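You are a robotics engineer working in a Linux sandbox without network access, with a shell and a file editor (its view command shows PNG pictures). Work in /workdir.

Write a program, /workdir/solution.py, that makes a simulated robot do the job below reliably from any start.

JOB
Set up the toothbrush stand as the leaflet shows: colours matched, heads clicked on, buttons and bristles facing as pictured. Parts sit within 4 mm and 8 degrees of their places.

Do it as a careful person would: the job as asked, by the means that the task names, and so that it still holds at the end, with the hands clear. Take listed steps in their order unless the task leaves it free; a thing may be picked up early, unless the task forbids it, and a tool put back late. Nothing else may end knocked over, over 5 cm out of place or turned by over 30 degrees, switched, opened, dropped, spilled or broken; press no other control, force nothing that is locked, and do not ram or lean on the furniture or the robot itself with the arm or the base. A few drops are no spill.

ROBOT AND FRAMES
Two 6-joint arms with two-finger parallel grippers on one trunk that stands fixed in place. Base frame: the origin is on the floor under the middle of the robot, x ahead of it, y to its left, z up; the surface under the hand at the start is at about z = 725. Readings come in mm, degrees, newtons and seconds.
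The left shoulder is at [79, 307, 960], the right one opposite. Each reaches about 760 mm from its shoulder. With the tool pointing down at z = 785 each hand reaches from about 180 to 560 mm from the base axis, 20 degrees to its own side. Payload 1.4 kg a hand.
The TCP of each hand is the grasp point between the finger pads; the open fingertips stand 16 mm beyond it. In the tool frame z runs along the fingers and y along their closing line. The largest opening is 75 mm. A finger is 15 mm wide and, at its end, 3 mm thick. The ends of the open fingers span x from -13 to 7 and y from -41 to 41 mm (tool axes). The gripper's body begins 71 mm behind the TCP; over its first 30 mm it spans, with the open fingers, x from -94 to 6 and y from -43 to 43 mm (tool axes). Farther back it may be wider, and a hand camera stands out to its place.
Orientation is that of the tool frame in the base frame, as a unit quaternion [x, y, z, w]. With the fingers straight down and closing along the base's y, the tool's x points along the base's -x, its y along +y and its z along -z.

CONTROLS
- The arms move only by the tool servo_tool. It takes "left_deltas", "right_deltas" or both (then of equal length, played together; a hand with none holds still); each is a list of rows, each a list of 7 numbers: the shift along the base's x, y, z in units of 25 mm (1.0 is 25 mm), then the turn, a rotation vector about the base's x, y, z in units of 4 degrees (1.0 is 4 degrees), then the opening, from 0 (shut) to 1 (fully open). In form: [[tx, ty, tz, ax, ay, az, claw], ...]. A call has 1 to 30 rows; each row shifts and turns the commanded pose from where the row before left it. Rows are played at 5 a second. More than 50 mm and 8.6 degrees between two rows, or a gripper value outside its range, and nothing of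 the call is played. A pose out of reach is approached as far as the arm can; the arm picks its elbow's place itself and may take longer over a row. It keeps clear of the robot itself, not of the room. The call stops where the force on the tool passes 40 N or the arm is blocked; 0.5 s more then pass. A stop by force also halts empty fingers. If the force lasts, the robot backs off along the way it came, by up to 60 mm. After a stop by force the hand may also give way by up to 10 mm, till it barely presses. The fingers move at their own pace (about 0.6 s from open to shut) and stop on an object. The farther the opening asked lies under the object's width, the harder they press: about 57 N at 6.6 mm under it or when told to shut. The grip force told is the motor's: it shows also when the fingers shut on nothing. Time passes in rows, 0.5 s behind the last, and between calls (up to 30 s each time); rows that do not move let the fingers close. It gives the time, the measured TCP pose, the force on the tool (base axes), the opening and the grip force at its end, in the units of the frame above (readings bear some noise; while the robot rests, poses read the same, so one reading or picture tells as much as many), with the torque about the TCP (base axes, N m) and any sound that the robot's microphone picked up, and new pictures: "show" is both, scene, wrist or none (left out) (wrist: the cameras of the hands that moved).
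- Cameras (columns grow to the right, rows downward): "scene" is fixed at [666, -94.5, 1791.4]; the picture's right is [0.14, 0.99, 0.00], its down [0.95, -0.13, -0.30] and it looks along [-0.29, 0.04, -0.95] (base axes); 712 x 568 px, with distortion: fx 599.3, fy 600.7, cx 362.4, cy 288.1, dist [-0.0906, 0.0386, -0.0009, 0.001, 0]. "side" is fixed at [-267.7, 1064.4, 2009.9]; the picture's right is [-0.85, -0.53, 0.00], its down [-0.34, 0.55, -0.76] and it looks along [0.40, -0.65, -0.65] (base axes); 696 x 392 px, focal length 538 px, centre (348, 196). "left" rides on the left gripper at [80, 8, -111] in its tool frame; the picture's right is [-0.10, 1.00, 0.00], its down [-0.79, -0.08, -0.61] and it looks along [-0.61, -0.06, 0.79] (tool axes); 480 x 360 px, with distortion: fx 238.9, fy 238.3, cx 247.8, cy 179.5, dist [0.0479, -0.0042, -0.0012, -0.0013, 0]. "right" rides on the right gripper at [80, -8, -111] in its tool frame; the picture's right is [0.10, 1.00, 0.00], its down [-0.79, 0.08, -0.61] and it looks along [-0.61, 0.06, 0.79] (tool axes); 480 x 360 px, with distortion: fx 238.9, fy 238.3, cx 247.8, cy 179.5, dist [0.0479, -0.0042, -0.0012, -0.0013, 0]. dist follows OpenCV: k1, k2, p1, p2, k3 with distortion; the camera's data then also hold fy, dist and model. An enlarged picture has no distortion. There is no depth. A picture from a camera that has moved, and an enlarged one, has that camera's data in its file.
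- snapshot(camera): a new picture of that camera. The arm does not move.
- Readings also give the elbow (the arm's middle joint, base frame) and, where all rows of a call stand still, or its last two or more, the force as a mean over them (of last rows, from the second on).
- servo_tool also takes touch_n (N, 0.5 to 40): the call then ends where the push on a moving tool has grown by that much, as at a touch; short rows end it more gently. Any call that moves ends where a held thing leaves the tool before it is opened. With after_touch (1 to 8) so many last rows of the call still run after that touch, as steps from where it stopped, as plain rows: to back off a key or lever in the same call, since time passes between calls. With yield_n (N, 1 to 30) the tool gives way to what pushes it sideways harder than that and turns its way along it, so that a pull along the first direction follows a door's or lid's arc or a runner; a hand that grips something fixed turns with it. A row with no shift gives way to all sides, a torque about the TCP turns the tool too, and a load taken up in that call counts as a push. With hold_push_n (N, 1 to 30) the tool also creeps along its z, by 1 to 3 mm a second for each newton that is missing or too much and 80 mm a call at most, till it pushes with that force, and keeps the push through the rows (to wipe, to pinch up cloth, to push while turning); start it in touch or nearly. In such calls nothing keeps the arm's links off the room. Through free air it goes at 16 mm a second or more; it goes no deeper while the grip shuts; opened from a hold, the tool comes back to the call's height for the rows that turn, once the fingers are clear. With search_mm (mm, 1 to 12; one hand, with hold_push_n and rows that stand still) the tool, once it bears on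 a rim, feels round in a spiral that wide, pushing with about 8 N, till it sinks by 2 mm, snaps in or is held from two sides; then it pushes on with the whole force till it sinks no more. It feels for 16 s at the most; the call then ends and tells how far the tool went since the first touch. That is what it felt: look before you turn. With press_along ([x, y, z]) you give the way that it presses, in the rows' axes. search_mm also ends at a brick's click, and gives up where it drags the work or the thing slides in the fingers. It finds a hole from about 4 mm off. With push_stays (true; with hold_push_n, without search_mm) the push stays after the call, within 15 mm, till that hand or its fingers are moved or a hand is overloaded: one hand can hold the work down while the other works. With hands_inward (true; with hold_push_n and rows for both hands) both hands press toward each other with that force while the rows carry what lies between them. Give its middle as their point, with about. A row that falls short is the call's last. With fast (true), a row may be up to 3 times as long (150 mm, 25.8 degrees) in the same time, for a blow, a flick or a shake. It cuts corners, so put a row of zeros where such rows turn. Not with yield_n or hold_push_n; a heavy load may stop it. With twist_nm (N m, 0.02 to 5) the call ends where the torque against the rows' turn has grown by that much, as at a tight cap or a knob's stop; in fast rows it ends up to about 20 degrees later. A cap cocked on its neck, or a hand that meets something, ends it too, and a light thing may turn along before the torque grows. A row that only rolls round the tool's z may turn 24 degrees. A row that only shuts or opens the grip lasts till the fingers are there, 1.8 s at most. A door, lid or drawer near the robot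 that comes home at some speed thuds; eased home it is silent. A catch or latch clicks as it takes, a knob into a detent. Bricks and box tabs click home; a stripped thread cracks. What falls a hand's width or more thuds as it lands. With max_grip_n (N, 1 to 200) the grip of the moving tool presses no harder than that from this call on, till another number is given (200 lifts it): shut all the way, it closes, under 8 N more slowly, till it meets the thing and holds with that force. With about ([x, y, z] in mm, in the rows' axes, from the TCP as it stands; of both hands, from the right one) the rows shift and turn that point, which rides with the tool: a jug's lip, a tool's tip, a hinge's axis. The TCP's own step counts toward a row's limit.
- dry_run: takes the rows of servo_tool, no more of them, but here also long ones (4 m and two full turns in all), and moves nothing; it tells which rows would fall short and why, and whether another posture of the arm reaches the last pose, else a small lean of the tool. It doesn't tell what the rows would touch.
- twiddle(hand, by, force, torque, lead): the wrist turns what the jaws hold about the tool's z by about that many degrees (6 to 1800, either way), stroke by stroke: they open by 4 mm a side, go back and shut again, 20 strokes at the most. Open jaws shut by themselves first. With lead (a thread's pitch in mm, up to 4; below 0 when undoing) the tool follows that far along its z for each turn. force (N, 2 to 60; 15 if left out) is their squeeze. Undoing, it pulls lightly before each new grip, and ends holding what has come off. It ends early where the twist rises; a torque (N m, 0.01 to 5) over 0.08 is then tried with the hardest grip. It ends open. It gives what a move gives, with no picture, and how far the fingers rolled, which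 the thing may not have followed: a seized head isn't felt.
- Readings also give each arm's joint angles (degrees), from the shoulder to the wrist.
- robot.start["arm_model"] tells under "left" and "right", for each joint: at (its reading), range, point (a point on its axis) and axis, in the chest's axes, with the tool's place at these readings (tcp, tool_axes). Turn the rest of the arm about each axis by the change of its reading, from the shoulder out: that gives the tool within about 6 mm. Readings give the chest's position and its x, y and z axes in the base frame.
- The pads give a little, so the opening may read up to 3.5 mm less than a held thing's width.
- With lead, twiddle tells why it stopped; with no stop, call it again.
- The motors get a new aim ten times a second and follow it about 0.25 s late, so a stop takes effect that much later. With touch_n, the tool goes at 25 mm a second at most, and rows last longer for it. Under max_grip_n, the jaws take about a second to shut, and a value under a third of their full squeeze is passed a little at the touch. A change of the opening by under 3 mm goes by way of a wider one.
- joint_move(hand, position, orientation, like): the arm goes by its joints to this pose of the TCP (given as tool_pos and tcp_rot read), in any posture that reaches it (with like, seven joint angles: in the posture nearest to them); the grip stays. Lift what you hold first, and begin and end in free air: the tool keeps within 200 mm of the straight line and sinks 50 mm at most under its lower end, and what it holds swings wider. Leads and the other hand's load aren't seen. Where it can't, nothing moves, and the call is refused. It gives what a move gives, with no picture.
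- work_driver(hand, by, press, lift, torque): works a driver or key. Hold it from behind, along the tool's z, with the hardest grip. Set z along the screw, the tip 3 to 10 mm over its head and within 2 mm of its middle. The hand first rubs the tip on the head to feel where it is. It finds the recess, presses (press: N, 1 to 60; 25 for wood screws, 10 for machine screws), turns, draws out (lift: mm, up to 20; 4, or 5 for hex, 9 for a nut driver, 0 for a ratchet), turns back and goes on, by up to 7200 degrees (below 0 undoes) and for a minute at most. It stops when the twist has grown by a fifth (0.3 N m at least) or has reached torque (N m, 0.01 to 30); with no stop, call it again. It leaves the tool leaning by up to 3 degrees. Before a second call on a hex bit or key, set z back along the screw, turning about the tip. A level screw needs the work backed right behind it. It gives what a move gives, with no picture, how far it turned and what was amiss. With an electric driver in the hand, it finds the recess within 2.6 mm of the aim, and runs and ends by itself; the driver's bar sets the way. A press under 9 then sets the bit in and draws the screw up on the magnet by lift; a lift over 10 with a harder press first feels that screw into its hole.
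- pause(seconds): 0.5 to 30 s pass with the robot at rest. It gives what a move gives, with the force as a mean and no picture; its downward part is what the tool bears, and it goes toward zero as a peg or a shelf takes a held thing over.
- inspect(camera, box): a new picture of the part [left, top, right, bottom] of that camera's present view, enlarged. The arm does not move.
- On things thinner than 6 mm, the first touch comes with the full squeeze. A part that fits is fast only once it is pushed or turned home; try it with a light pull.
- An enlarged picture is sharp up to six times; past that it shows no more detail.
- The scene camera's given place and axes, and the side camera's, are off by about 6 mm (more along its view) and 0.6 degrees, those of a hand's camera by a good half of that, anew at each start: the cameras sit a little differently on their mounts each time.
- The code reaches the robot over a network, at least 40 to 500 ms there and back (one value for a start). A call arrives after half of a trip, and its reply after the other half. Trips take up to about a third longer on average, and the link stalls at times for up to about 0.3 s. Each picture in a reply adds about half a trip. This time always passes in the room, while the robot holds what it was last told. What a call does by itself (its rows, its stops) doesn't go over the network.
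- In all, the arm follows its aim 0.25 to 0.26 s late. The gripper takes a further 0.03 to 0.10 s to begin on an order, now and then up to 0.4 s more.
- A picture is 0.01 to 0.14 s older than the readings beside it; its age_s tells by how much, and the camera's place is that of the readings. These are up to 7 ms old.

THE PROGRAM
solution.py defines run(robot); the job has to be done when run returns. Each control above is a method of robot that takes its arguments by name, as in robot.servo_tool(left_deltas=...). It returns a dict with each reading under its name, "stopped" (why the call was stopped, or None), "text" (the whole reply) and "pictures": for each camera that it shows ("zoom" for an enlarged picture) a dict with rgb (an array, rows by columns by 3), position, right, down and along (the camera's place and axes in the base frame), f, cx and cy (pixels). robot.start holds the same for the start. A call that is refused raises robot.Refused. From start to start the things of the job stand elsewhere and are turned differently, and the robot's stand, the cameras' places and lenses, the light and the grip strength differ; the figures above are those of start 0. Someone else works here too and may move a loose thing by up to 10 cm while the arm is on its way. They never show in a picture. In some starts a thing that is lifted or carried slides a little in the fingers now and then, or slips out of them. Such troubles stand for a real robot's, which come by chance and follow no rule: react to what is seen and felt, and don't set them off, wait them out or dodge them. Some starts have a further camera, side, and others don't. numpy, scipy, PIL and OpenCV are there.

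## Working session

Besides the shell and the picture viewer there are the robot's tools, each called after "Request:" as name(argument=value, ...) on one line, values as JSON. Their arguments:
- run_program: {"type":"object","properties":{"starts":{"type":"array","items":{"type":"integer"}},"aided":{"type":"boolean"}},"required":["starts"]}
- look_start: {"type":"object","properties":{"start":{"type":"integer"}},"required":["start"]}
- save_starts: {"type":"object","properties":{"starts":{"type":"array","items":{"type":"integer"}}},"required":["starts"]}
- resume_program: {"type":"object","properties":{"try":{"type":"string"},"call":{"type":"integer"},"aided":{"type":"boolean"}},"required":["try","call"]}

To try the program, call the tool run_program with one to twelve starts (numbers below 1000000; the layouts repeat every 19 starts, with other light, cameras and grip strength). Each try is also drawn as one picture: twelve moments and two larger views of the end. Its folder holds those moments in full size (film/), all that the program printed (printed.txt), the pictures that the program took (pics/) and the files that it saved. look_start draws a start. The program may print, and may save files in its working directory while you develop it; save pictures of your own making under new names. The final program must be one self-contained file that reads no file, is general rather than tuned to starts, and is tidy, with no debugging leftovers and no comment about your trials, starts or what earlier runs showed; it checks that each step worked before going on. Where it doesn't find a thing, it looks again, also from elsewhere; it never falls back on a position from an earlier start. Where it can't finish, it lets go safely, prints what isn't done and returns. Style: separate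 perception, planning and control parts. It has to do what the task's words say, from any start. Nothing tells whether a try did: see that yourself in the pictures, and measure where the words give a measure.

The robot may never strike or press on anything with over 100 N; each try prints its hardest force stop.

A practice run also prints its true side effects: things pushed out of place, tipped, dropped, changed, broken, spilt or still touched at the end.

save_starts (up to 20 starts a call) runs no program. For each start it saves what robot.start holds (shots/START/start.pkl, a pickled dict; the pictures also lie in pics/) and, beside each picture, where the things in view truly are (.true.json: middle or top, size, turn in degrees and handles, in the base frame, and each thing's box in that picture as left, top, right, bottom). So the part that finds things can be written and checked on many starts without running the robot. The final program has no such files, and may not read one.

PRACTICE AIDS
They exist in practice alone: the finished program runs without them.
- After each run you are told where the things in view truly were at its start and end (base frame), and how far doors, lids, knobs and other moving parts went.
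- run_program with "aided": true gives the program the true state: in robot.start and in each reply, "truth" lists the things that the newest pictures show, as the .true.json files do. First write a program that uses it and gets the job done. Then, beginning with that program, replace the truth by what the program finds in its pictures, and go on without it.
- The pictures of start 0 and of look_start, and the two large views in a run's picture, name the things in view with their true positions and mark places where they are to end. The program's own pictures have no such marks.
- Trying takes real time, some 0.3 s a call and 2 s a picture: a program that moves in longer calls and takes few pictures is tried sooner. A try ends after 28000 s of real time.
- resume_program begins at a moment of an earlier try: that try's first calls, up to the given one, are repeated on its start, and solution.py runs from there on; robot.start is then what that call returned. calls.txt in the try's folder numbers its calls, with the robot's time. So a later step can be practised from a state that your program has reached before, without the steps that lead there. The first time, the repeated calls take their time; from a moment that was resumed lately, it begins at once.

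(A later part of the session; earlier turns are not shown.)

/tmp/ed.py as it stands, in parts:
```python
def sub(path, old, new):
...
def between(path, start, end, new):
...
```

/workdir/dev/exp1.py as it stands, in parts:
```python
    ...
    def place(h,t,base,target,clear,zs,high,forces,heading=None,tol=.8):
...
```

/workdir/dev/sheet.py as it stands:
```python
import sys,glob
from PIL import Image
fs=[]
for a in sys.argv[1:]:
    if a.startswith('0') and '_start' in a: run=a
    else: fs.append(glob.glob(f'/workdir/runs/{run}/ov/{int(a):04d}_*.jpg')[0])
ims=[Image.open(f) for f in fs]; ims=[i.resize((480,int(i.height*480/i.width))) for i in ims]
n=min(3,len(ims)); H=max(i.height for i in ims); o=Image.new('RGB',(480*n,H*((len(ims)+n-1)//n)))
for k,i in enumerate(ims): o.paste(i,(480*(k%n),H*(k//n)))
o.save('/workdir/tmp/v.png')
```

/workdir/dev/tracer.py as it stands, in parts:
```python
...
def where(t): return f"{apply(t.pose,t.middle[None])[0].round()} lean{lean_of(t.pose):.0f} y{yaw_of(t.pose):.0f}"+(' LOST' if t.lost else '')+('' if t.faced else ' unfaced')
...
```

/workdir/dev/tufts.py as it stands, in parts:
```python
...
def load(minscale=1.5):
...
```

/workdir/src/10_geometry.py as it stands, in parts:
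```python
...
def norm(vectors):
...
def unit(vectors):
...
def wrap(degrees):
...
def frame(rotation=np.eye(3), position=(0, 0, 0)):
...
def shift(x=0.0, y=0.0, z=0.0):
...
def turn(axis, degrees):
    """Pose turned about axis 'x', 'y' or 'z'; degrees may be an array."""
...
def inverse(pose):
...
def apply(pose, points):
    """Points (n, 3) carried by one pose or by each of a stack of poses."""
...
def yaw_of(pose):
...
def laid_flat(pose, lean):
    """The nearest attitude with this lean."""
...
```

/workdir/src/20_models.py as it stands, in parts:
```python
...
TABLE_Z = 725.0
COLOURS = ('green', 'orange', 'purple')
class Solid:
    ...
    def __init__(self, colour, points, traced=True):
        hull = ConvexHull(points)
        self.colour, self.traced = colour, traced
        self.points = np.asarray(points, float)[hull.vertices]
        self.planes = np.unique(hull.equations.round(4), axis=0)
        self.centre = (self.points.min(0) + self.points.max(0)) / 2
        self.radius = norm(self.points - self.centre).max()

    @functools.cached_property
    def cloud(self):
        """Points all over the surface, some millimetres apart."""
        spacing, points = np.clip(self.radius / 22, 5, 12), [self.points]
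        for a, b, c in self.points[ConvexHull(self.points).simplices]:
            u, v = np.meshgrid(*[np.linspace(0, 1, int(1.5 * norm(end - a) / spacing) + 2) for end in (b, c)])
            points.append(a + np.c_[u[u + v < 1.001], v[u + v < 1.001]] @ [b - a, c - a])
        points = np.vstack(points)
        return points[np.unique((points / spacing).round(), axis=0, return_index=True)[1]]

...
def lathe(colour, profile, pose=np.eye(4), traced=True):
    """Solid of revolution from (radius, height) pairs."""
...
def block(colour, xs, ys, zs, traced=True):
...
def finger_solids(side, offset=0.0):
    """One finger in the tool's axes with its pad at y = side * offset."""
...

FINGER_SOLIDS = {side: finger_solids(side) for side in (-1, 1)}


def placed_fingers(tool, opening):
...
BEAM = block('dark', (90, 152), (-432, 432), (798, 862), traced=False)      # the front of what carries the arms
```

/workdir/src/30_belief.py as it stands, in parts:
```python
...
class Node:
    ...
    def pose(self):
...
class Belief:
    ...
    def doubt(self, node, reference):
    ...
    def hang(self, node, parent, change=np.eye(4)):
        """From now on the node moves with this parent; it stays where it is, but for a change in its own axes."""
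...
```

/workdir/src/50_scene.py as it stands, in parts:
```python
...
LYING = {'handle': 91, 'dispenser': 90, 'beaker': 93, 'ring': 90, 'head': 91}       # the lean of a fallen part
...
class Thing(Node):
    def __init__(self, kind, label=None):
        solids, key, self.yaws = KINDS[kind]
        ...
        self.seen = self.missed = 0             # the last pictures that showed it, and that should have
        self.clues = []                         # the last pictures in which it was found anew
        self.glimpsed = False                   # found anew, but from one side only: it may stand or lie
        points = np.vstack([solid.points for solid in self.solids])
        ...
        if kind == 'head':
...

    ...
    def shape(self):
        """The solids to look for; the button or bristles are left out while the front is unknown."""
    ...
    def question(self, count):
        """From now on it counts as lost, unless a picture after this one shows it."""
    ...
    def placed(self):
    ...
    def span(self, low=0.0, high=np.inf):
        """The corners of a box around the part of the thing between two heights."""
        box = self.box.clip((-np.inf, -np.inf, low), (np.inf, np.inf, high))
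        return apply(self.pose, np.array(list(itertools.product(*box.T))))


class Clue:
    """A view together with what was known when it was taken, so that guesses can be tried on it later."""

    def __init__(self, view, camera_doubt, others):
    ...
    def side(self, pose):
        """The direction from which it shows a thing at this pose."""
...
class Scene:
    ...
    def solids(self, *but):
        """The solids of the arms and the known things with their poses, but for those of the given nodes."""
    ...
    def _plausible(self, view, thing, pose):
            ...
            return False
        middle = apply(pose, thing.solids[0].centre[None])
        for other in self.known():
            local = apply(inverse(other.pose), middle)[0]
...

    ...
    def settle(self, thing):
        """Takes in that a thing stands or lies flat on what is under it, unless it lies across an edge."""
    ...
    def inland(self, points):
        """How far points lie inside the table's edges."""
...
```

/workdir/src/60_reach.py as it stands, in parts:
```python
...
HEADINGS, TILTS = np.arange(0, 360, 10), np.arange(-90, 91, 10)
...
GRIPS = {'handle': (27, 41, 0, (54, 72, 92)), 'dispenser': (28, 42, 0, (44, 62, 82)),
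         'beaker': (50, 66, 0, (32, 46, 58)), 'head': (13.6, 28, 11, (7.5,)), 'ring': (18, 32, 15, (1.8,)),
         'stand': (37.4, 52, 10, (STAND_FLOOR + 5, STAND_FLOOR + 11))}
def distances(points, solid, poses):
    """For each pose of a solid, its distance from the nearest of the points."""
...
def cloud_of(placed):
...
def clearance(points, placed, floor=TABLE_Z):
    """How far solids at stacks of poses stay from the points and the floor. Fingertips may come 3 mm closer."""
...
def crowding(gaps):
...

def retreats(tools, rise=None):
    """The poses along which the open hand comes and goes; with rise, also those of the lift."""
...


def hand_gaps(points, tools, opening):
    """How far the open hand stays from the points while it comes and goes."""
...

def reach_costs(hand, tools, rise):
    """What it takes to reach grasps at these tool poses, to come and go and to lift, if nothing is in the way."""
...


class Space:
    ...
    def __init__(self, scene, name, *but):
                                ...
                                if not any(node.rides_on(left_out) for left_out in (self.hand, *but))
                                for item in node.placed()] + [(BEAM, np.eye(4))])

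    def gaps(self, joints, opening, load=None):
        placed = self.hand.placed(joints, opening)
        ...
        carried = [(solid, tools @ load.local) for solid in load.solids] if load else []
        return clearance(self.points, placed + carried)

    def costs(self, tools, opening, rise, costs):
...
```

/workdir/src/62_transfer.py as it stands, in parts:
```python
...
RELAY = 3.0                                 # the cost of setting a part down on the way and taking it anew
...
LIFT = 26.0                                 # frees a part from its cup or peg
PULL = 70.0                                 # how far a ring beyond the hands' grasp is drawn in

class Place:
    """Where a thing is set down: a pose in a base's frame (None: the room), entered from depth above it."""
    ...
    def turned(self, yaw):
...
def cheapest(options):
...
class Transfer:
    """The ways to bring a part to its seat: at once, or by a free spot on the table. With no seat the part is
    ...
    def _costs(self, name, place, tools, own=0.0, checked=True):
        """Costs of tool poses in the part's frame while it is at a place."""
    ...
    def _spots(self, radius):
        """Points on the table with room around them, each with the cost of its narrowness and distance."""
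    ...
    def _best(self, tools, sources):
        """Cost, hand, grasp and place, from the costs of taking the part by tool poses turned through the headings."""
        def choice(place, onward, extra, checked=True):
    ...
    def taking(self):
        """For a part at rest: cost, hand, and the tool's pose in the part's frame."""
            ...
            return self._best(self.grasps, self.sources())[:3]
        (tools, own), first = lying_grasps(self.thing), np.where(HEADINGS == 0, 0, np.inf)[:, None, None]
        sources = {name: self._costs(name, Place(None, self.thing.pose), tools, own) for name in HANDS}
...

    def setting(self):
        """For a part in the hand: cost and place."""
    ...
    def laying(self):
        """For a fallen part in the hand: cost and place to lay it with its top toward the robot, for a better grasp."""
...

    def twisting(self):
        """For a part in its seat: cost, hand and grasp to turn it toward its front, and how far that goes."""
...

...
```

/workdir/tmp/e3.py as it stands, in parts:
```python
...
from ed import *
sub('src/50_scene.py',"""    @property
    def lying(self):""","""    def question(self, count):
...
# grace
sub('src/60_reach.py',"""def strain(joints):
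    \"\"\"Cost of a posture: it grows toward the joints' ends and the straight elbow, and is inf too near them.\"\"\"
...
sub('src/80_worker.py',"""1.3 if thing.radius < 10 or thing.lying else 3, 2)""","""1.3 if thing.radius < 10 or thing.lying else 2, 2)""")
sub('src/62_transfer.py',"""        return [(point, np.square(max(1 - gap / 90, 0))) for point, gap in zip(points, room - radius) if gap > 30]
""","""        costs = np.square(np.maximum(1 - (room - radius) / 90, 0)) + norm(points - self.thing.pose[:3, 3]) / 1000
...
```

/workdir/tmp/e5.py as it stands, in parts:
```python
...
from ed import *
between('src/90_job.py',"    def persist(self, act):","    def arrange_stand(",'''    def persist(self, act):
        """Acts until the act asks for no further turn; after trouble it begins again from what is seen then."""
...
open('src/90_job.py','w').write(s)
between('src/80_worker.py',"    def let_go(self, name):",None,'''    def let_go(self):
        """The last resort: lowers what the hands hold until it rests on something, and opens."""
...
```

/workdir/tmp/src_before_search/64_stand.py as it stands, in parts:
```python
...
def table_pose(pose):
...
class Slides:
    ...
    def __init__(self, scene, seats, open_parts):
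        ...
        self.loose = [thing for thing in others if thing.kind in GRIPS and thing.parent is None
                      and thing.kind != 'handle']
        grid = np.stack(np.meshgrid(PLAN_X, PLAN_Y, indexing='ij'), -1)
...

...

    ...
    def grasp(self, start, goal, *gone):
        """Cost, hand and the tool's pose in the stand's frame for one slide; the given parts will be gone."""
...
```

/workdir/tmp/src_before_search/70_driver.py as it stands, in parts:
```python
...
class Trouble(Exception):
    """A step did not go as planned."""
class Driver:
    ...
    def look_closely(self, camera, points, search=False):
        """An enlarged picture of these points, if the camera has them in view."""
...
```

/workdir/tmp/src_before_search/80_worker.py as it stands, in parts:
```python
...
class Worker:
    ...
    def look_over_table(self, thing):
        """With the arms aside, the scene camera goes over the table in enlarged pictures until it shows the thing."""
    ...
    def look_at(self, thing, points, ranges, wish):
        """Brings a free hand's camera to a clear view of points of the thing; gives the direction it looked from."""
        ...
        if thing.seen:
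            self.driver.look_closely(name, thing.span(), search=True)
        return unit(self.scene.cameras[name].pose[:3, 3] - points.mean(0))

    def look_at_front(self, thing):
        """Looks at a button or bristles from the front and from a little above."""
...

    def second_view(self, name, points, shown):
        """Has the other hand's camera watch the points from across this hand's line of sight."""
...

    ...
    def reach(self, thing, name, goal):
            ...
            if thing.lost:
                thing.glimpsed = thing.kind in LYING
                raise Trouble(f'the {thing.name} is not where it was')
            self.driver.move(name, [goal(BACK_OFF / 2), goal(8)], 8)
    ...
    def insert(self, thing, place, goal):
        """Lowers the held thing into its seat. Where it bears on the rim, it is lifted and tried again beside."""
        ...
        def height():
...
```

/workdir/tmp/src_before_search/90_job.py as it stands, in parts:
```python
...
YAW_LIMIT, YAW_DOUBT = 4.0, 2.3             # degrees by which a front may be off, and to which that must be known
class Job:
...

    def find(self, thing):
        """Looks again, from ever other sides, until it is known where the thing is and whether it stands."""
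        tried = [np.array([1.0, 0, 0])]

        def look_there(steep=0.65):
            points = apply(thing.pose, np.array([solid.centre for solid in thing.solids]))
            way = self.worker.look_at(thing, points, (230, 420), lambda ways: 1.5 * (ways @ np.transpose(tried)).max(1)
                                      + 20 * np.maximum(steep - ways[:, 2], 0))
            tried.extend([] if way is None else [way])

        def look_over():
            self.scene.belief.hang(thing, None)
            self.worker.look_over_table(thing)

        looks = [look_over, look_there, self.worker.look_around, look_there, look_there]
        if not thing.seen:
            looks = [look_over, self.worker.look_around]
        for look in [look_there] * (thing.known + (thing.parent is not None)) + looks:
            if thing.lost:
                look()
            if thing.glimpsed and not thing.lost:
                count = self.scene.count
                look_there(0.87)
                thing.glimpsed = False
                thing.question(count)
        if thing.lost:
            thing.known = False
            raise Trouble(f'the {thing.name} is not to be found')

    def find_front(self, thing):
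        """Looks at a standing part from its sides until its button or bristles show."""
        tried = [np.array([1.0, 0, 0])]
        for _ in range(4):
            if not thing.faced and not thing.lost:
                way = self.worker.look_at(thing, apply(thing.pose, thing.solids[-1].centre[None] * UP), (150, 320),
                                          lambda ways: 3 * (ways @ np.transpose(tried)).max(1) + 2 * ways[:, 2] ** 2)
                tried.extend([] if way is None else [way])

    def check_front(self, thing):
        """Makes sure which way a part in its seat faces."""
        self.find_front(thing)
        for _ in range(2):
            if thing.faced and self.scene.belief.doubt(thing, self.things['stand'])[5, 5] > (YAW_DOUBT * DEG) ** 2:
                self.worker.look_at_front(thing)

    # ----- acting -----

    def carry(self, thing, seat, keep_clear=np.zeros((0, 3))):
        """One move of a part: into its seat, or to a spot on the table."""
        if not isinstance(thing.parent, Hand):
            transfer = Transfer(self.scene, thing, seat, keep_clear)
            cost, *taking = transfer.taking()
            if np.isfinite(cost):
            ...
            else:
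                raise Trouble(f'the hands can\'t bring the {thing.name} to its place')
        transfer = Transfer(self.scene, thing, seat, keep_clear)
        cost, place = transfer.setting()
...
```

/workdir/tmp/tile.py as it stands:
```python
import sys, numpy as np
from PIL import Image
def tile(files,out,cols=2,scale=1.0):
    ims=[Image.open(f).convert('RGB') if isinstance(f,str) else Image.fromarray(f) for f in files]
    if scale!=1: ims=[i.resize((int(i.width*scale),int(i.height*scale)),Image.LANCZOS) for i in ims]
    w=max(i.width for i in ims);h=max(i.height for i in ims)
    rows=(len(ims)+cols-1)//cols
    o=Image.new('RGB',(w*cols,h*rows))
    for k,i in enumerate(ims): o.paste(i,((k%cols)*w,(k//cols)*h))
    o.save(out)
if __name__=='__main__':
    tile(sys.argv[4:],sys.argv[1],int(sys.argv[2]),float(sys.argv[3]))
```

```bash
cd /workdir; python3 - <<'E'
import sys; sys.path.insert(0,'dev')
from ed import *
between('src/20_models.py',"BEAM = ",None,'''BEAM = block('dark', (20, 152), (-432, 432), (798, 862), traced=False)      # the front of what carries the arms
ARM_FOOT = lathe('dark', [(72, -98), (72, 45)], traced=False)               # an arm's own camera must stay out of this


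''')
f='src/60_reach.py'
sub(f,"""                                for item in node.placed()] + [(BEAM, np.eye(4))])
""","""                                for item in node.placed()] + [(BEAM, np.eye(4))])
        self.foot = ARM_FOOT.cloud + ARM_BASE[name]
""")
sub(f,"        return clearance(self.points, placed + carried)\n","        return np.minimum(clearance(self.points, placed + carried), distances(self.foot, self.hand.solids[-1], tools))\n")
f='src/90_job.py'
between(f,"    def find(self","    def find_front",'''    def find(self, thing):
        """Looks again, from ever other sides, until it is known where the thing is and whether it stands."""
        worker, tried = self.worker, [np.array([1.0, 0, 0])]

        def look_there():
            known = np.transpose(tried + [clue.side(thing.pose) for clue in thing.clues])
            points = apply(thing.pose, np.array([solid.centre for solid in thing.solids]))
            way = worker.look_at(thing, points, (200, 400), lambda ways: 10 * (
                np.maximum((ways @ known).max(1) - 0.7, 0) + np.maximum(0.55 - ways[:, 2], 0)))
            tried.extend([] if way is None else [way])

        def look_over():
            self.scene.belief.hang(thing, None)
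            worker.look_over_table(thing)

        def confirm():
            count = self.scene.count
            worker.driver.look_closely('scene', thing.surroundings(), search=True)
            for _ in range(3):
                if thing.glimpsed and not thing.lost:
                    count = self.scene.count
                    look_there()
            if thing.glimpsed:
                thing.question(count)
                thing.refuted += [thing.pose] if thing.lost else []

        looks = [look_over, worker.look_around]
        if thing.seen:
            looks = [look_there] * (thing.known + (thing.parent is not None)) + looks + [look_there, look_over, look_there]
        for look in looks:
            if thing.lost:
                look()
            if thing.glimpsed and not thing.lost:
                confirm()
                thing.glimpsed = False
        thing.clues, thing.refuted = [], []
        if thing.lost:
            thing.known = False
            raise Trouble(f'the {thing.name} is not to be found')

''')
between(f,"    def check_front(self","    # ----- acting",'''    def check_front(self, thing):
        """Makes sure which way a part in its seat faces."""
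        for attempt in range(4):
            self.find_front(thing)
            if not thing.faced or self.scene.belief.doubt(thing, self.things['stand'])[5, 5] < (YAW_DOUBT * DEG) ** 2:
                return
            self.worker.look_at_front(thing, attempt)

''')
sub(f,"""            transfer = Transfer(self.scene, thing, seat, keep_clear)
            cost, *taking""","""            if thing.lying:
                self.scene.settle(thing)
            transfer = Transfer(self.scene, thing, seat, keep_clear)
            cost, *taking""")
f='src/50_scene.py'
sub(f,"        self.clues = []                         # the last pictures in which it was found anew\n","        self.clues, self.refuted = [], []       # the last pictures in which it was found anew; finds that proved false\n")
sub(f,"""        return apply(self.pose, np.array(list(itertools.product(*box.T))))
""","""        return apply(self.pose, np.array(list(itertools.product(*box.T))))

    def surroundings(self):
        \"\"\"The corners of a box that holds the thing whichever way it is turned.\"\"\"
        return apply(self.pose, self.middle[None]) + CORNERS * (np.ptp(self.box, axis=0).max() / 2 + 5)
""")
sub(f,"""        middle = apply(pose, thing.solids[0].centre[None])
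""","""        if any(norm(pose[:3, 3] - false[:3, 3]) < 15 for false in thing.refuted):
            return False
        middle = apply(pose, thing.solids[0].centre[None])
""")
f='src/80_worker.py'
sub(f,"self.driver.look_closely(name, thing.span(), search=True)","self.driver.look_closely(name, thing.surroundings() if thing.lost or thing.glimpsed else thing.span(), True)")
sub(f,"thing.glimpsed = thing.kind in LYING\n","thing.glimpsed = thing.kind in LYING and thing.parent is None\n")
between(f,"    def look_at_front(self","    def second_view",'''    def look_at_front(self, thing, attempt):
        """Looks at a button or bristles from the front, at each attempt from another height."""
        rise = (0.35, 0.15, 0.55, 0.35)[attempt] * (1 if thing.kind == 'handle' else 2)
        best = unit(rise * thing.pose[:3, 2] - thing.pose[:3, 1])
        points = apply(thing.pose, thing.solids[-1].points[::12] * (1, 1.2, 1))
        self.look_at(thing, points, (150, 300), lambda ways: 10 * (1 - ways @ best) + 10 * np.square(ways @ thing.pose[:3, 0]))

''')
E
ls runs/017*/state*; cat dev/resume.py
```

```text
runs/017_start101/state_124.pkl
runs/017_start101/state_260.pkl
runs/017_start101/state_274.pkl
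runs/017_start101/state_464.pkl
runs/017_start101/state_539.pkl
runs/017_start101/state_544.pkl
runs/017_start101/state_545.pkl
runs/017_start101/state_546.pkl
runs/017_start101/state_547.pkl
runs/017_start104/state_1000.pkl
runs/017_start104/state_1001.pkl
runs/017_start104/state_1002.pkl
runs/017_start104/state_133.pkl
runs/017_start104/state_21.pkl
runs/017_start104/state_285.pkl
runs/017_start104/state_412.pkl
runs/017_start104/state_455.pkl
runs/017_start104/state_516.pkl
runs/017_start104/state_546.pkl
runs/017_start104/state_557.pkl
runs/017_start104/state_56.pkl
runs/017_start104/state_612.pkl
runs/017_start104/state_658.pkl
runs/017_start104/state_665.pkl
runs/017_start104/state_67.pkl
runs/017_start104/state_68.pkl
runs/017_start104/state_69.pkl
runs/017_start104/state_70.pkl
runs/017_start104/state_724.pkl
runs/017_start104/state_748.pkl
runs/017_start104/state_807.pkl
runs/017_start104/state_814.pkl
runs/017_start104/state_815.pkl
runs/017_start104/state_816.pkl
runs/017_start104/state_833.pkl
runs/017_start104/state_835.pkl
runs/017_start104/state_837.pkl
runs/017_start104/state_839.pkl
runs/017_start104/state_918.pkl
runs/017_start104/state_919.pkl
runs/017_start104/state_920.pkl
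runs/017_start104/state_921.pkl
runs/017_start104/state_944.pkl
runs/017_start104/state_950.pkl
runs/017_start104/state_956.pkl
runs/017_start104/state_962.pkl
runs/017_start104/state_970.pkl
runs/017_start104/state_976.pkl
runs/017_start104/state_982.pkl
runs/017_start104/state_988.pkl
runs/017_start104/state_999.pkl
runs/017_start105/state_135.pkl
runs/017_start105/state_292.pkl
runs/017_start105/state_320.pkl
runs/017_start105/state_329.pkl
runs/017_start105/state_330.pkl
runs/017_start105/state_331.pkl
runs/017_start105/state_332.pkl
runs/017_start105/state_394.pkl
runs/017_start105/state_407.pkl
runs/017_start105/state_419.pkl
runs/017_start105/state_69.pkl
runs/017_start105/state_74.pkl
runs/017_start105/state_75.pkl
runs/017_start105/state_76.pkl
runs/017_start105/state_77.pkl
runs/017_start106/state_184.pkl
runs/017_start106/state_256.pkl
runs/017_start106/state_499.pkl
runs/017_start106/state_53.pkl
runs/017_start106/state_539.pkl
runs/017_start106/state_589.pkl
runs/017_start106/state_591.pkl
runs/017_start106/state_640.pkl
runs/017_start106/state_685.pkl
runs/017_start106/state_699.pkl
"Development: goes on from a kept state (dev/resume.json)."
from droptest import *
def run(robot):
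    cfg=json.load(open('/workdir/dev/resume.json'))
    robot=begin(robot); install(); keep_states(); G.base=cfg['call']; G.cap=robot.start['clock']+cfg.get('seconds',400)
    j=G.job=pickle.load(open(f"/workdir/runs/{cfg['try']}/state_{cfg['call']}.pkl",'rb')); j.worker.driver.robot=robot; j.worker.driver.reply=robot.start
    try:
        for name in cfg['parts']: log('RESULT',name,j.persist(lambda:j.advance(j.things[name])))
    except Exception: log(traceback.format_exc()); print(traceback.format_exc())
    log('END')
```

```bash
cd /workdir; cat > dev/lyingtest.py <<'E'
"lyingtest.py kinds n : plans for fallen parts at random places"
from load import *
import time
STATES={'head':('017_start101',464,'third head'),'ring':('017_start101',260,'purple ring'),'handle':('017_start105',69,'orange handle'),'dispenser':('017_start101',539,'dispenser'),'beaker':('017_start105',394,'beaker'),'head2':('017_start106',499,'third head')}
def state(run,n):
    j=pickle.load(open(f'/workdir/runs/{run}/state_{n}.pkl','rb'))
    for t in j.things.values():
        f=Thing(t.kind,t.label); t.plain,t.patches,t.clues,t.refuted=f.plain,f.patches,[],[]
    for h in j.scene.hands.values(): h.held=None
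    return j
def describe(g):
    y=g[:3,1]; hd=np.arctan2(y[1],y[0])/DEG-90; z=(turn('z',-hd)@g)[:3,2]; return f"hd{wrap(hd):.0f} t{np.arctan2(z[0],-z[2])/DEG:.0f}"
if __name__=='__main__':
  for kind in sys.argv[1].split(','):
    run,n,name=STATES[kind]; j=state(run,n); sc=j.scene; th=j.things[name]; seat=j.seats[th]; rnd=np.random.default_rng(1); th.parent=None; th.known=False
    pts=cloud_of([i for t in sc.known() for i in t.placed()]); print(kind,'stand',table_pose(j.things['stand'].pose).round())
    for i in range(int(sys.argv[2])):
        while 1:
            p=np.r_[rnd.uniform((300,-400),(620,400)),TABLE_Z+th.radius]; yaw=rnd.uniform(-180,180); roll=rnd.choice([100,260])
            th.local=shift(*p)@turn('z',yaw)@turn('x',LYING[th.kind])@turn('z',roll)@shift(*-th.middle); th.parent=None
            gap=cdist(cloud_of([(s,th.local) for s in th.solids]),pts).min()
            if sc.inland(p)>th.middle[2] and gap>5: break
        th.known=th.faced=True; out=f'{p[:2].round()} top->{wrap(yaw-90):4.0f} gap {gap:3.0f}:'; t0=time.time()
        for step in range(5):
            cost,hand,g=Transfer(sc,th,seat).taking()
            out+=f' take {cost:.1f}'
            if not np.isfinite(cost): out+=' FAIL'; break
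            H=sc.hands[hand]; tool=th.pose@g; out+=f' {hand} {describe(tool)} (g{np.arccos(-g[2,2])/DEG:.0f})'
            H.local=tool; H.held=th; th.parent=H; th.local=inverse(g)
            T=Transfer(sc,th,seat); cost,place=T.setting(); what='seat' if place and place.base else 'spot'
            if not np.isfinite(cost): (cost,place),what=(T.laying(),'lay') if th.lying else (Transfer(sc,th,None).setting(),'aside')
            out+=f' -> {what} {cost:.1f}'; H.held=None; th.parent=None
            if not np.isfinite(cost): out+=' FAIL'; break
            th.local=place.pose
            if place.base: out+=f' off {yaw_of(place.local):.0f} OK'; break
            out+=f' {place.pose[:2,3].round()};'
        print(out,f'{time.time()-t0:.0f}s',flush=True)
E
(timeout 570 python3 dev/lyingtest.py head,ring 12 > tmp/s1.txt 2>&1 &); timeout 570 python3 dev/lyingtest.py handle,dispenser,beaker 7 > tmp/s2.txt 2>&1; sleep 5; cat tmp/s1.txt tmp/s2.txt
```

```text
head stand [ 458. -126.  -82.]
[464. 360.] top-> 142 gap  87: take 9.1 left hd-38 t41 (g50) -> seat 3.8 off 90 OK 1s
[ 365. -190.] top->   0 gap  24: take 6.8 right hd0 t-11 (g80) -> seat 1.7 off 0 OK 0s
[532.  33.] top->-170 gap  13: take 9.2 left hd10 t31 (g60) -> seat 4.0 off 90 OK 0s
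[351. 376.] top-> -84 gap  40: take 7.2 left hd-84 t-31 (g60) -> seat 3.4 off -90 OK 0s
[ 594. -368.] top-> -80 gap  48: take 23.7 right hd100 t1 (g90) -> lay -1.3 [308.  27.]; take 7.6 left hd-130 t-21 (g70) -> seat 3.0 off 60 OK 32s
[463. 202.] top-> 143 gap  21: take inf FAIL 0s
[ 557. -247.] top-> 119 gap  18: take 6.4 right hd119 t-21 (g70) -> seat 1.1 off 0 OK 0s
[574. 289.] top->  46 gap  31: take inf FAIL 0s
[ 388. -394.] top-> -38 gap  43: take 9.7 right hd-38 t-1 (g90) -> seat 3.6 off -10 OK 0s
[530. 268.] top->-169 gap   7: take 9.4 left hd11 t21 (g70) -> seat 4.2 off -70 OK 0s
[348. -14.] top->  52 gap  21: take 8.1 right hd52 t-11 (g80) -> seat 3.1 off 80 OK 0s
[ 566. -350.] top->  27 gap  22: take inf FAIL 0s
ring stand [ 458. -126.  -82.]
[464. 360.] top-> 142 gap  86: take 6.1 left hd-38 t30 (g60) -> seat 1.0 off 90 OK 0s
[431.  40.] top-> 100 gap  11: take 6.1 left hd-80 t40 (g50) -> seat 0.9 off 90 OK 0s
[ 365. -190.] top->   0 gap  55: take 22.2 right hd0 t0 (g90) -> seat 1.4 off -110 OK 11s
[532.  33.] top->-170 gap  43: take 6.3 left hd10 t20 (g70) -> seat 1.3 off 90 OK 0s
[351. 376.] top-> -84 gap  69: take 4.6 left hd-84 t-20 (g70) -> seat 0.3 off -110 OK 0s
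[ 594. -368.] top-> -80 gap  57: take inf FAIL 0s
[463. 202.] top-> 143 gap  18: take inf FAIL 0s
[ 557. -247.] top-> 119 gap  32: take 5.5 right hd119 t-10 (g80) -> seat 0.4 off -80 OK 0s
[574. 289.] top->  46 gap  49: take inf FAIL 0s
[ 388. -394.] top-> -38 gap  70: take inf FAIL 0s
[530. 268.] top->-169 gap  31: take inf FAIL 0s
[348. -14.] top->  52 gap  45: take 3.7 left hd52 t-30 (g60) -> seat 0.2 off 40 OK 0s
handle stand [396. -44. -23.]
[464. 360.] top-> 142 gap 107: take 7.1 left hd-38 t41 (g50) -> seat 3.8 off -110 OK 1s
[532.  33.] top->-170 gap  11: take 7.0 left hd10 t41 (g50) -> seat 3.8 off -110 OK 1s
[351. 376.] top-> -84 gap  21: take 7.4 left hd-84 t-21 (g70) -> seat 4.1 off 120 OK 0s
[500. 221.] top-> -49 gap  67: take 21.0 left hd-49 t-1 (g90) -> lay 1.4 [568.  62.]; take 6.9 left hd-80 t51 (g40) -> seat 3.3 off 80 OK 33s
[ 594. -368.] top-> -80 gap  28: take inf FAIL 0s
[ 490. -192.] top->  32 gap  21: take 21.6 right hd32 t-1 (g90) -> lay inf FAIL 32s
[463. 202.] top-> 143 gap  38: take 6.8 left hd-37 t51 (g40) -> seat 3.8 off -100 OK 0s
dispenser stand [ 458. -125.  -83.]
[464. 360.] top-> 142 gap  79: take 7.4 left hd-38 t40 (g50) -> seat 1.5 off 80 OK 9s
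[351. 376.] top-> -84 gap  18: take 3.8 left hd-84 t-10 (g80) -> seat 0.5 off -90 OK 1s
[500. 221.] top-> -49 gap  20: take inf FAIL 0s
[ 594. -368.] top-> -80 gap  49: take 21.9 right hd100 t0 (g90) -> lay -1.0 [322.  44.]; take 3.5 right hd50 t50 (g40) -> seat 0.5 off 170 OK 62s
[ 557. -247.] top-> 119 gap  13: take 21.1 right hd-61 t0 (g90) -> lay -1.0 [322.  44.]; take 3.5 right hd50 t50 (g40) -> seat 0.5 off 10 OK 70s
[574. 289.] top->  46 gap  20: take inf FAIL 0s
[ 388. -394.] top-> -38 gap  22: take 21.0 right hd-38 t0 (g90) -> lay 1.3 [340. -65.]; take 21.0 left hd-20 t0 (g90) -> lay -1.4 [322. -44.]; take 3.4 right hd130 t-20 (g70) -> seat 0.4 off -40 OK 110s
beaker stand [396. -43. -23.]
[464. 360.] top-> 142 gap  97: take 4.5 left hd-38 t43 (g50) -> seat 1.7 off -90 OK 1s
[351. 376.] top-> -84 gap  44: take 3.7 left hd-84 t-23 (g70) -> seat 1.3 off 110 OK 1s
[500. 221.] top-> -49 gap  91: take 20.1 left hd-49 t-3 (g90) -> lay 0.7 [517. 143.]; take 3.3 left hd100 t-33 (g60) -> seat 1.3 off 110 OK 41s
[ 594. -368.] top-> -80 gap  22: take inf FAIL 0s
[ 490. -192.] top->  32 gap  19: take 20.1 right hd32 t-3 (g90) -> lay 0.5 [278. -98.]; take 2.5 right hd-80 t-33 (g60) -> seat 0.8 off 100 OK 35s
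[463. 202.] top-> 143 gap  55: take 4.3 left hd-37 t43 (g50) -> seat 1.7 off -90 OK 0s
[562. 147.] top->  13 gap  64: take inf FAIL 0s
```

```bash
cd /workdir; python3 - <<'E'
import sys; sys.path.insert(0,'dev')
from ed import *
f='src/60_reach.py'
between(f,"@functools.cache\ndef grasps","def retreats",'''def all_round(tools):
    """Tool poses in a thing's frame, turned about its axis through the headings."""
    return turn('z', HEADINGS)[:, None, None] @ tools


def tilted_grasps(kind, tilts):
    """Tool poses in a thing's frame, by tilt and height, with the thing's axis between the pads."""
    _, _, along, heights = GRIPS[kind]
    across = (1 + 3.6 * np.clip(tilts / 25, -1, 1)) * along / 15
    poses = turn('y', 180 - tilts) @ shift(-across, 0, -along)
    lowest = apply(poses, FINGERTIP)[..., 2].min(1)
    return shift(z=np.array(heights) - lowest[:, None]) @ poses[:, None]


@functools.cache
def grasps(kind):
    return all_round(tilted_grasps(kind, TILTS))


def lying_grasps(thing):
    """Tool poses in a fallen part's frame that come from above and keep the fingertips off what it lies on."""
    tilts, rolls = np.reshape(np.meshgrid(np.r_[-150:-20:10, 30:160:10], (-20, -10, 0, 10, 20)), (2, -1))
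    pose, opening = thing.pose, GRIPS[thing.kind][1]
    headings = turn('z', np.arctan2(-pose[2, 1], -pose[2, 0]) / DEG + rolls + np.where(tilts < 0, 180, 0))
    tools = headings[:, None] @ tilted_grasps(thing.kind, tilts)
    inward = (headings[:, :3, 0] * np.sign(tilts)[:, None])[:, None]
    tips = apply(tools, np.vstack([(FINGERTIP + (0, opening / 2, 0)) * (1, side, 1) for side in (-1, 1)]))
    floor = max(TABLE_Z, apply(pose, thing.solids[0].points)[:, 2].min())
    back = ((floor + 2 - pose[2, 3] - tips @ pose[2, :3]).max(-1) / -(inward @ pose[2, :3])).clip(0, None)
    past_axis = (tips * inward[:, :, None]).sum(-1).max(-1) - back
    return (frame(position=-back[..., None] * inward) @ tools)[past_axis > 3.5][None]


''')
between(f,"@functools.cache\ndef grasp_costs","def reach_costs",'''def own_costs(kind, faced, tools):
    """Cost of grasps all round a thing: the hand must clear it, and the fingers its button or bristles."""
    width, opening, *_ = GRIPS[kind]
    solids = Thing(kind, COLOURS[0] if kind in ('handle', 'ring') else None).solids
    body = cloud_of([(solid, np.eye(4)) for solid in (solids[:-1] if kind in FRONTS else solids)])
    gaps = hand_gaps(body, tools[0].reshape(-1, 4, 4), opening + 2).reshape(tools.shape[1:3])
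    costs = np.where(gaps > 3, 0, np.inf) + np.zeros(tools.shape[:3])
    if kind in FRONTS:
        least = {'handle': 0.5, 'head': -2.6}[kind]
        gaps = np.min([distances(solids[-1].cloud, *item) for item in
                       placed_fingers(tools.reshape(-1, 4, 4), width - 2)], axis=0).reshape(costs.shape)
        gaps = gaps if faced else gaps.min(0)
        costs += np.where(gaps > least, 0.3 * np.maximum(1 - (gaps - least) / 3, 0), np.inf)
    tilts = np.arctan2(-tools[..., 2, 0], -tools[..., 2, 2]) / DEG
    return costs + (1.0 if kind in ('head', 'ring') else 0.5) * np.minimum(np.square((tilts - 18) / 28), 4)


@functools.cache
def grasp_costs(kind, faced):
    return own_costs(kind, faced, grasps(kind))


''')
sub('src/20_models.py',"FINGER_SOLIDS = {side: finger_solids(side) for side in (-1, 1)}\n","FINGER_SOLIDS = {side: finger_solids(side) for side in (-1, 1)}\nFINGERTIP = np.array([point for point in FINGER_SOLIDS[1][0].points if point[2] > 14])\n")
f='src/62_transfer.py'
between(f,"        (tools, own), first = lying_grasps","    def twisting",'''        tools = lying_grasps(self.thing)
        own = own_costs(self.thing.kind, self.thing.faced, all_round(tools))[0]
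        own += 3 * np.abs((self.thing.pose @ tools)[..., 2, 1])
        sources = {name: self._costs(name, Place(None, self.thing.pose), tools, own)[0] for name in HANDS}
        options = [(costs.min() + 6 * RELAY, name, tools[0, costs.argmin()]) for name, costs in sources.items()]
        raising = np.isfinite(np.minimum(*sources.values())) & (tools[0, :, 2, 2] < -0.1)
        if raising.any():
            sources = {name: AS_IT_IS + costs[raising] for name, costs in sources.items()}
            options.append(self._best(all_round(tools[:, raising]), sources)[:3])
        return cheapest(options)

    def setting(self):
        """For a part in the hand: cost and place."""
        cost, _, _, place = self._best(all_round(inverse(self.thing.local)), {self.thing.parent.name: AS_IT_IS})
        return cost, place

    def laying(self):
        """For a fallen part in the hand: cost and place to lay it with its top toward a hand, for a better grasp."""
        thing, space = self.thing, self.spaces[self.thing.parent.name]
        lying = turn('z', -np.arctan2(thing.pose[1, 2], thing.pose[0, 2]) / DEG) @ laid_flat(thing.pose, LYING[thing.kind])
        options = [(np.inf, None)]
        for point, narrow in self._spots(thing.radius):
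            poses = shift(*point + thing.radius * UP) @ turn('z', HEADINGS) @ lying @ shift(*-thing.middle)
            room = np.min([distances(space.points, solid, poses) for solid in thing.solids]
                          + [self.scene.inland(apply(poses, thing.box)).min(1) - 10], axis=0)
            outward = poses[:, :3, 2] @ np.transpose([unit((point - base) * (1, 1, 0)) for base in ARM_BASE.values()])
            wish = (3 * outward + [abs(norm((point - base)[:2]) - 420) / 60 for base in ARM_BASE.values()]).min(1)
            costs = space.costs(poses @ inverse(thing.local), GRIPS[thing.kind][1], LIFT, wish + narrow + crowding(room - 10))
            options.append((costs.min(), Place(None, poses[costs.argmin()])))
        return cheapest(options)

''')
sub(f,"PULL = 70.0 ","AS_IT_IS = np.where(HEADINGS == 0, 0, np.inf)[:, None, None]       # the costs of a grasp that can't be turned\nPULL = 70.0 ")
E
(timeout 570 python3 dev/lyingtest.py head,ring 12 > tmp/s1.txt 2>&1 &); timeout 570 python3 dev/lyingtest.py handle,dispenser,beaker 7 > tmp/s2.txt 2>&1; sleep 5; cat tmp/s1.txt tmp/s2.txt
```

```text
head stand [ 458. -126.  -82.]
[464. 360.] top-> 142 gap  87: take 9.1 left hd-38 t41 (g50) -> seat 3.8 off 90 OK 1s
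[ 365. -190.] top->   0 gap  24: take 6.8 right hd0 t-11 (g80) -> seat 1.7 off 0 OK 1s
[532.  33.] top->-170 gap  13: take 9.2 left hd10 t31 (g60) -> seat 4.0 off 90 OK 1s
[351. 376.] top-> -84 gap  40: take 7.0 left hd-84 t-31 (g60) -> seat 3.4 off -90 OK 1s
[ 594. -368.] top-> -80 gap  48: take 23.2 right hd-80 t29 (g120) -> lay -1.5 [297. -78.]; take 6.4 right hd110 t-31 (g60) -> seat 3.0 off 70 OK 10s
[463. 202.] top-> 143 gap  21: take inf FAIL 0s
[ 557. -247.] top-> 119 gap  18: take 6.4 right hd119 t-21 (g70) -> seat 1.1 off 0 OK 1s
[574. 289.] top->  46 gap  31: take inf FAIL 0s
[ 388. -394.] top-> -38 gap  43: take 22.9 right hd-38 t-1 (g90) -> seat 3.6 off -10 OK 0s
[530. 268.] top->-169 gap   7: take 9.4 left hd11 t21 (g70) -> seat 4.2 off -70 OK 1s
[348. -14.] top->  52 gap  21: take 8.1 right hd52 t-11 (g80) -> seat 3.1 off 80 OK 1s
[ 566. -350.] top->  27 gap  22: take 22.9 right hd27 t9 (g100) -> lay -1.7 [303. -76.]; take 4.3 right hd120 t-31 (g60) -> seat 0.8 off 0 OK 17s
ring stand [ 458. -126.  -82.]
[464. 360.] top-> 142 gap  86: take 6.1 left hd-38 t30 (g60) -> seat 1.0 off 90 OK 1s
[431.  40.] top-> 100 gap  11: take 6.1 left hd-80 t40 (g50) -> seat 0.9 off 90 OK 0s
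[ 365. -190.] top->   0 gap  55: take inf FAIL 0s
[532.  33.] top->-170 gap  43: take 6.3 left hd10 t20 (g70) -> seat 1.3 off 90 OK 1s
[351. 376.] top-> -84 gap  69: take 4.6 left hd-84 t-20 (g70) -> seat 0.3 off -110 OK 1s
[ 594. -368.] top-> -80 gap  57: take 8.0 right hd100 t20 (g70) -> seat 1.0 off 160 OK 0s
[463. 202.] top-> 143 gap  18: take 6.6 left hd-37 t40 (g50) -> seat 0.8 off 100 OK 0s
[ 557. -247.] top-> 119 gap  32: take inf FAIL 0s
[574. 289.] top->  46 gap  49: take inf FAIL 0s
[ 388. -394.] top-> -38 gap  70: take inf FAIL 0s
[530. 268.] top->-169 gap  31: take inf FAIL 0s
[348. -14.] top->  52 gap  45: take 3.7 left hd52 t-30 (g60) -> seat 0.2 off 40 OK 1s
handle stand [396. -44. -23.]
[464. 360.] top-> 142 gap 107: take 7.1 left hd-38 t41 (g50) -> seat 3.8 off -110 OK 3s
[532.  33.] top->-170 gap  11: take 5.4 right hd10 t41 (g50) -> seat 1.4 off 0 OK 2s
[351. 376.] top-> -84 gap  21: take 7.4 left hd-84 t-21 (g70) -> seat 4.1 off 120 OK 2s
[500. 221.] top-> -49 gap  67: take 8.7 left hd-50 t-22 (g70) -> seat 4.0 off 90 OK 2s
[ 594. -368.] top-> -80 gap  28: take 21.6 right hd100 t-29 (g120) -> lay -0.4 [ 349. -127.]; take 21.0 left hd-30 t1 (g90) -> lay -1.8 [538. 418.]; take 6.7 left hd10 t51 (g40) -> seat 3.8 off -100 OK 61s
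[ 490. -192.] top->  32 gap  21: take 21.0 right hd32 t9 (g100) -> lay -0.9 [484.   8.]; take 5.7 right hd-30 t41 (g50) -> seat 1.4 off 0 OK 42s
[463. 202.] top-> 143 gap  38: take 6.8 left hd-37 t51 (g40) -> seat 3.8 off -100 OK 2s
dispenser stand [ 458. -125.  -83.]
[464. 360.] top-> 142 gap  79: take 5.7 left hd142 t-21 (g70) -> seat 0.6 off 60 OK 2s
[351. 376.] top-> -84 gap  18: take 3.8 left hd-84 t-10 (g80) -> seat 0.5 off -90 OK 3s
[500. 221.] top-> -49 gap  20: take 4.6 left hd-49 t-11 (g80) -> seat 0.4 off -120 OK 1s
[ 594. -368.] top-> -80 gap  49: take 10.7 right hd100 t10 (g80) -> spot 5.7 [ 375. -450.]; take 0.3 right hd-30 t0 (g0) -> seat 0.1 off 90 OK 77s
[ 557. -247.] top-> 119 gap  13: take 4.3 right hd119 t-20 (g70) -> seat 0.3 off -90 OK 2s
[574. 289.] top->  46 gap  20: take 21.0 left hd46 t10 (g100) -> lay -1.4 [359.  50.]; take 3.4 right hd60 t50 (g40) -> seat 0.4 off 20 OK 68s
[ 388. -394.] top-> -38 gap  22: take 4.0 right hd-38 t-21 (g70) -> seat 0.1 off -100 OK 2s
beaker stand [396. -43. -23.]
[464. 360.] top-> 142 gap  97: take 4.5 left hd-38 t43 (g50) -> seat 1.7 off -90 OK 2s
[351. 376.] top-> -84 gap  44: take 3.7 left hd-84 t-23 (g70) -> seat 1.3 off 110 OK 3s
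[500. 221.] top-> -49 gap  91: take 20.1 left hd-49 t-3 (g90) -> lay -0.4 [489. 376.]; take 3.3 left hd130 t-33 (g60) -> seat 1.3 off 110 OK 40s
[ 594. -368.] top-> -80 gap  22: take 20.6 right hd-80 t37 (g130) -> lay -0.7 [ 298. -171.]; take 5.1 left hd-69 t43 (g50) -> seat 1.7 off -80 OK 26s
[ 490. -192.] top->  32 gap  19: take 20.0 right hd32 t7 (g100) -> lay -1.3 [ 298. -171.]; take 5.1 left hd-69 t43 (g50) -> seat 1.7 off -80 OK 21s
[463. 202.] top-> 143 gap  55: take 4.3 left hd-37 t43 (g50) -> seat 1.7 off -90 OK 1s
[562. 147.] top->  13 gap  64: take 20.1 left hd13 t17 (g110) -> lay 0.2 [484. 372.]; take 3.2 left hd120 t-33 (g60) -> seat 1.3 off -90 OK 14s
```

```bash
cd /workdir; python3 - <<'E'
import sys; sys.path.insert(0,'dev')
from ed import *
f='src/60_reach.py'
sub(f,"pose, opening = thing.pose, GRIPS[thing.kind][1]","pose, (_, opening, along, _) = thing.pose, GRIPS[thing.kind]")
sub(f,"-(inward @ pose[2, :3])).clip(0, None)","-(inward @ pose[2, :3])).clip(-along / 3, None)")
sub('src/64_stand.py',"                      and thing.kind != 'handle']","                      and thing.kind != 'handle' and not thing.lying]")
f='src/90_job.py'
sub(f,"""            else:
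                raise Trouble(f'the hands can\\'t bring""","""            elif seat and (neighbour := transfer.neighbour()):
                return self.carry(neighbour, None, apply(shift(*thing.pose[:3, 3]), 90 * CORNERS))
            else:
                raise Trouble(f'the hands can\\'t bring""")
sub('src/62_transfer.py',"    def twisting(self",'''    def neighbour(self):
        """The nearest loose part that may be in the hands' way, if any."""
        loose = {other: norm(other.pose[:2, 3] - self.thing.pose[:2, 3]) for other in self.scene.known(*LYING)
                 if other is not self.thing and other.parent is None and other.kind != 'ring'}
        return min((other for other in loose if loose[other] < 130), key=loose.get, default=None)

    def twisting(self''')
E
dev/show.sh 017_start104 12 24 | cut -c1-200; python3 dev/sheet.py 017_start104 18 19 20
```

```text
[12 18s] see side stan:221/0.95/4 rack:97/1.00/9 beak:39/0.97/0 disp:36/1.00/2 orhand:33/0.94/2 grhand:30/0.97/0 puhand:30/0.97/1 hold:79/1.00/7 thhead:19/0.84/8w - sehead:14/0.43/0 - fihead:13/0.69/0
[12 18s] AROUND lost: []
[12 18s] SLIDES job 44.2 [ 696. 43. -101.] [(array([683., -98., -62.]), (37.5), []), (array([537., -21., -42.]), (15.0), ['beaker'])] 20s
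[12 18s] SLIDE right hd110 t60 at[50. -7. 36.] [683. -98. -62.]
[15 60s] see right stan:312/0.91/8
[17 62s] see right stan:315/0.89/5
[18 62s] see right z stan:119/0.57/8w -
[20 64s] see right z stan:119/0.51/4w MISS
[20 64s] aligned [ 0.8 -2.3 0.9] [-0.2 -0.2 -0.1] 
[21 66s] TROUBLE in grasp : the stand is not where it was
[21 66s] Trouble: the stand is not where it was.
[21 66s] STATE 21
[22 66s] see scene stan:241/0.73/1 rack:114/0.98/6 disp:71/0.97/0 grhand:28/0.89/0 beak:23/1.00/0 orhand:15/0.73/0 - thhead:39/0.82/1 puhand:13/0.85/0w - fihead:41/0.76/1w sehead:37/0.81/0 orring:19/0
[22 66s] SLIDES job 44.3 [ 696. 43. -101.] [(array([689., -74., -62.]), (36.1), []), (array([525., -35., -48.]), (13.6), ['beaker', 'green ring'])] 60s
[22 66s] SLIDE right hd110 t60 at[50. -7. 36.] [689. -74. -62.]
[23 66s] see right stan:296/0.92/1Traceback (most recent call last):
  File "/workdir/dev/sheet.py", line 6, in <module>
    else: fs.append(glob.glob(f'/workdir/runs/{run}/ov/{int(a):04d}_*.jpg')[0])
                    ~~~~~~~~~~~~~~~~~~~~~~~~~~~~~~~~~~~~~~~~~~~~~~~~~~~~~~~^^^
IndexError: list index out of range
```

View /workdir/tmp/v.png

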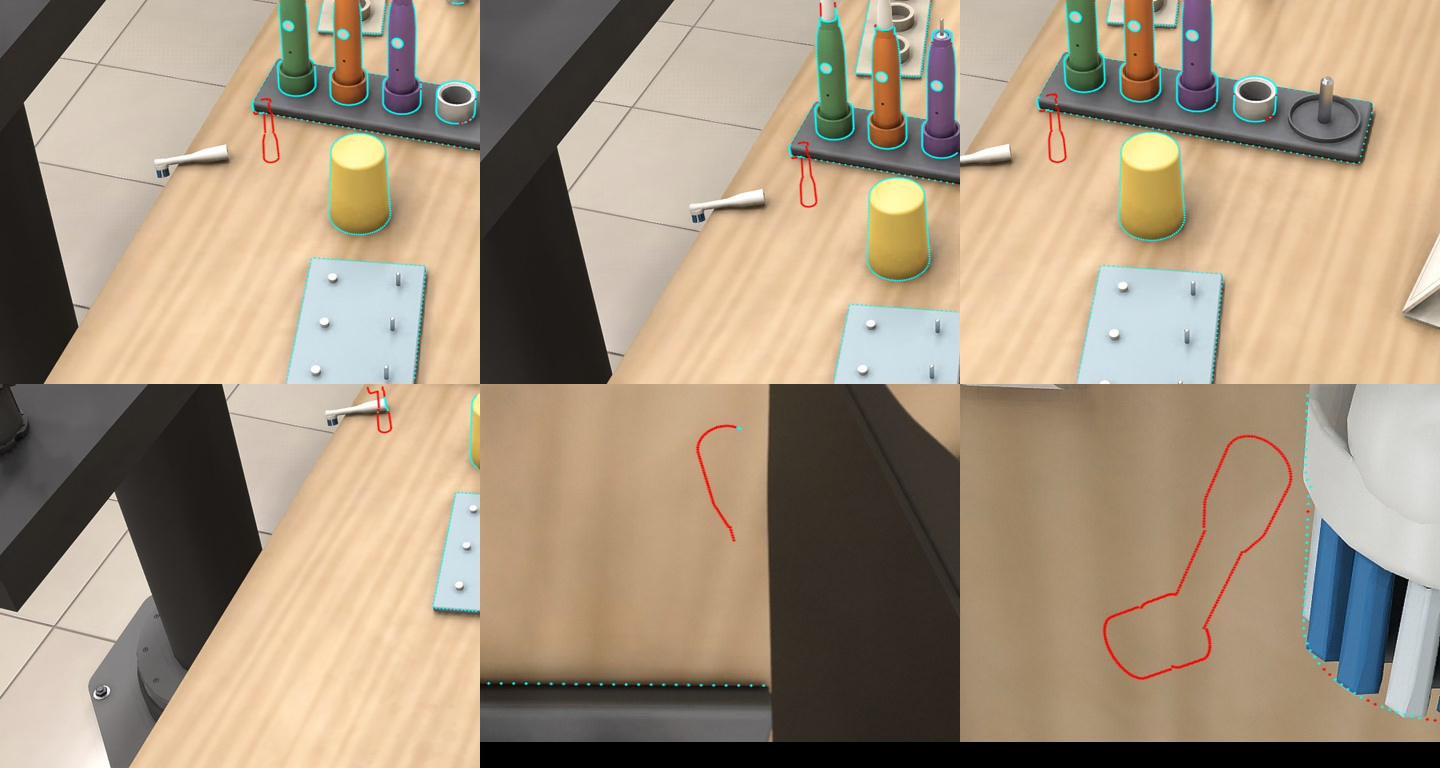

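```bash
cd /workdir; python3 dev/sheet.py 017_start104 17 18 20
```

```text
(no output)
```

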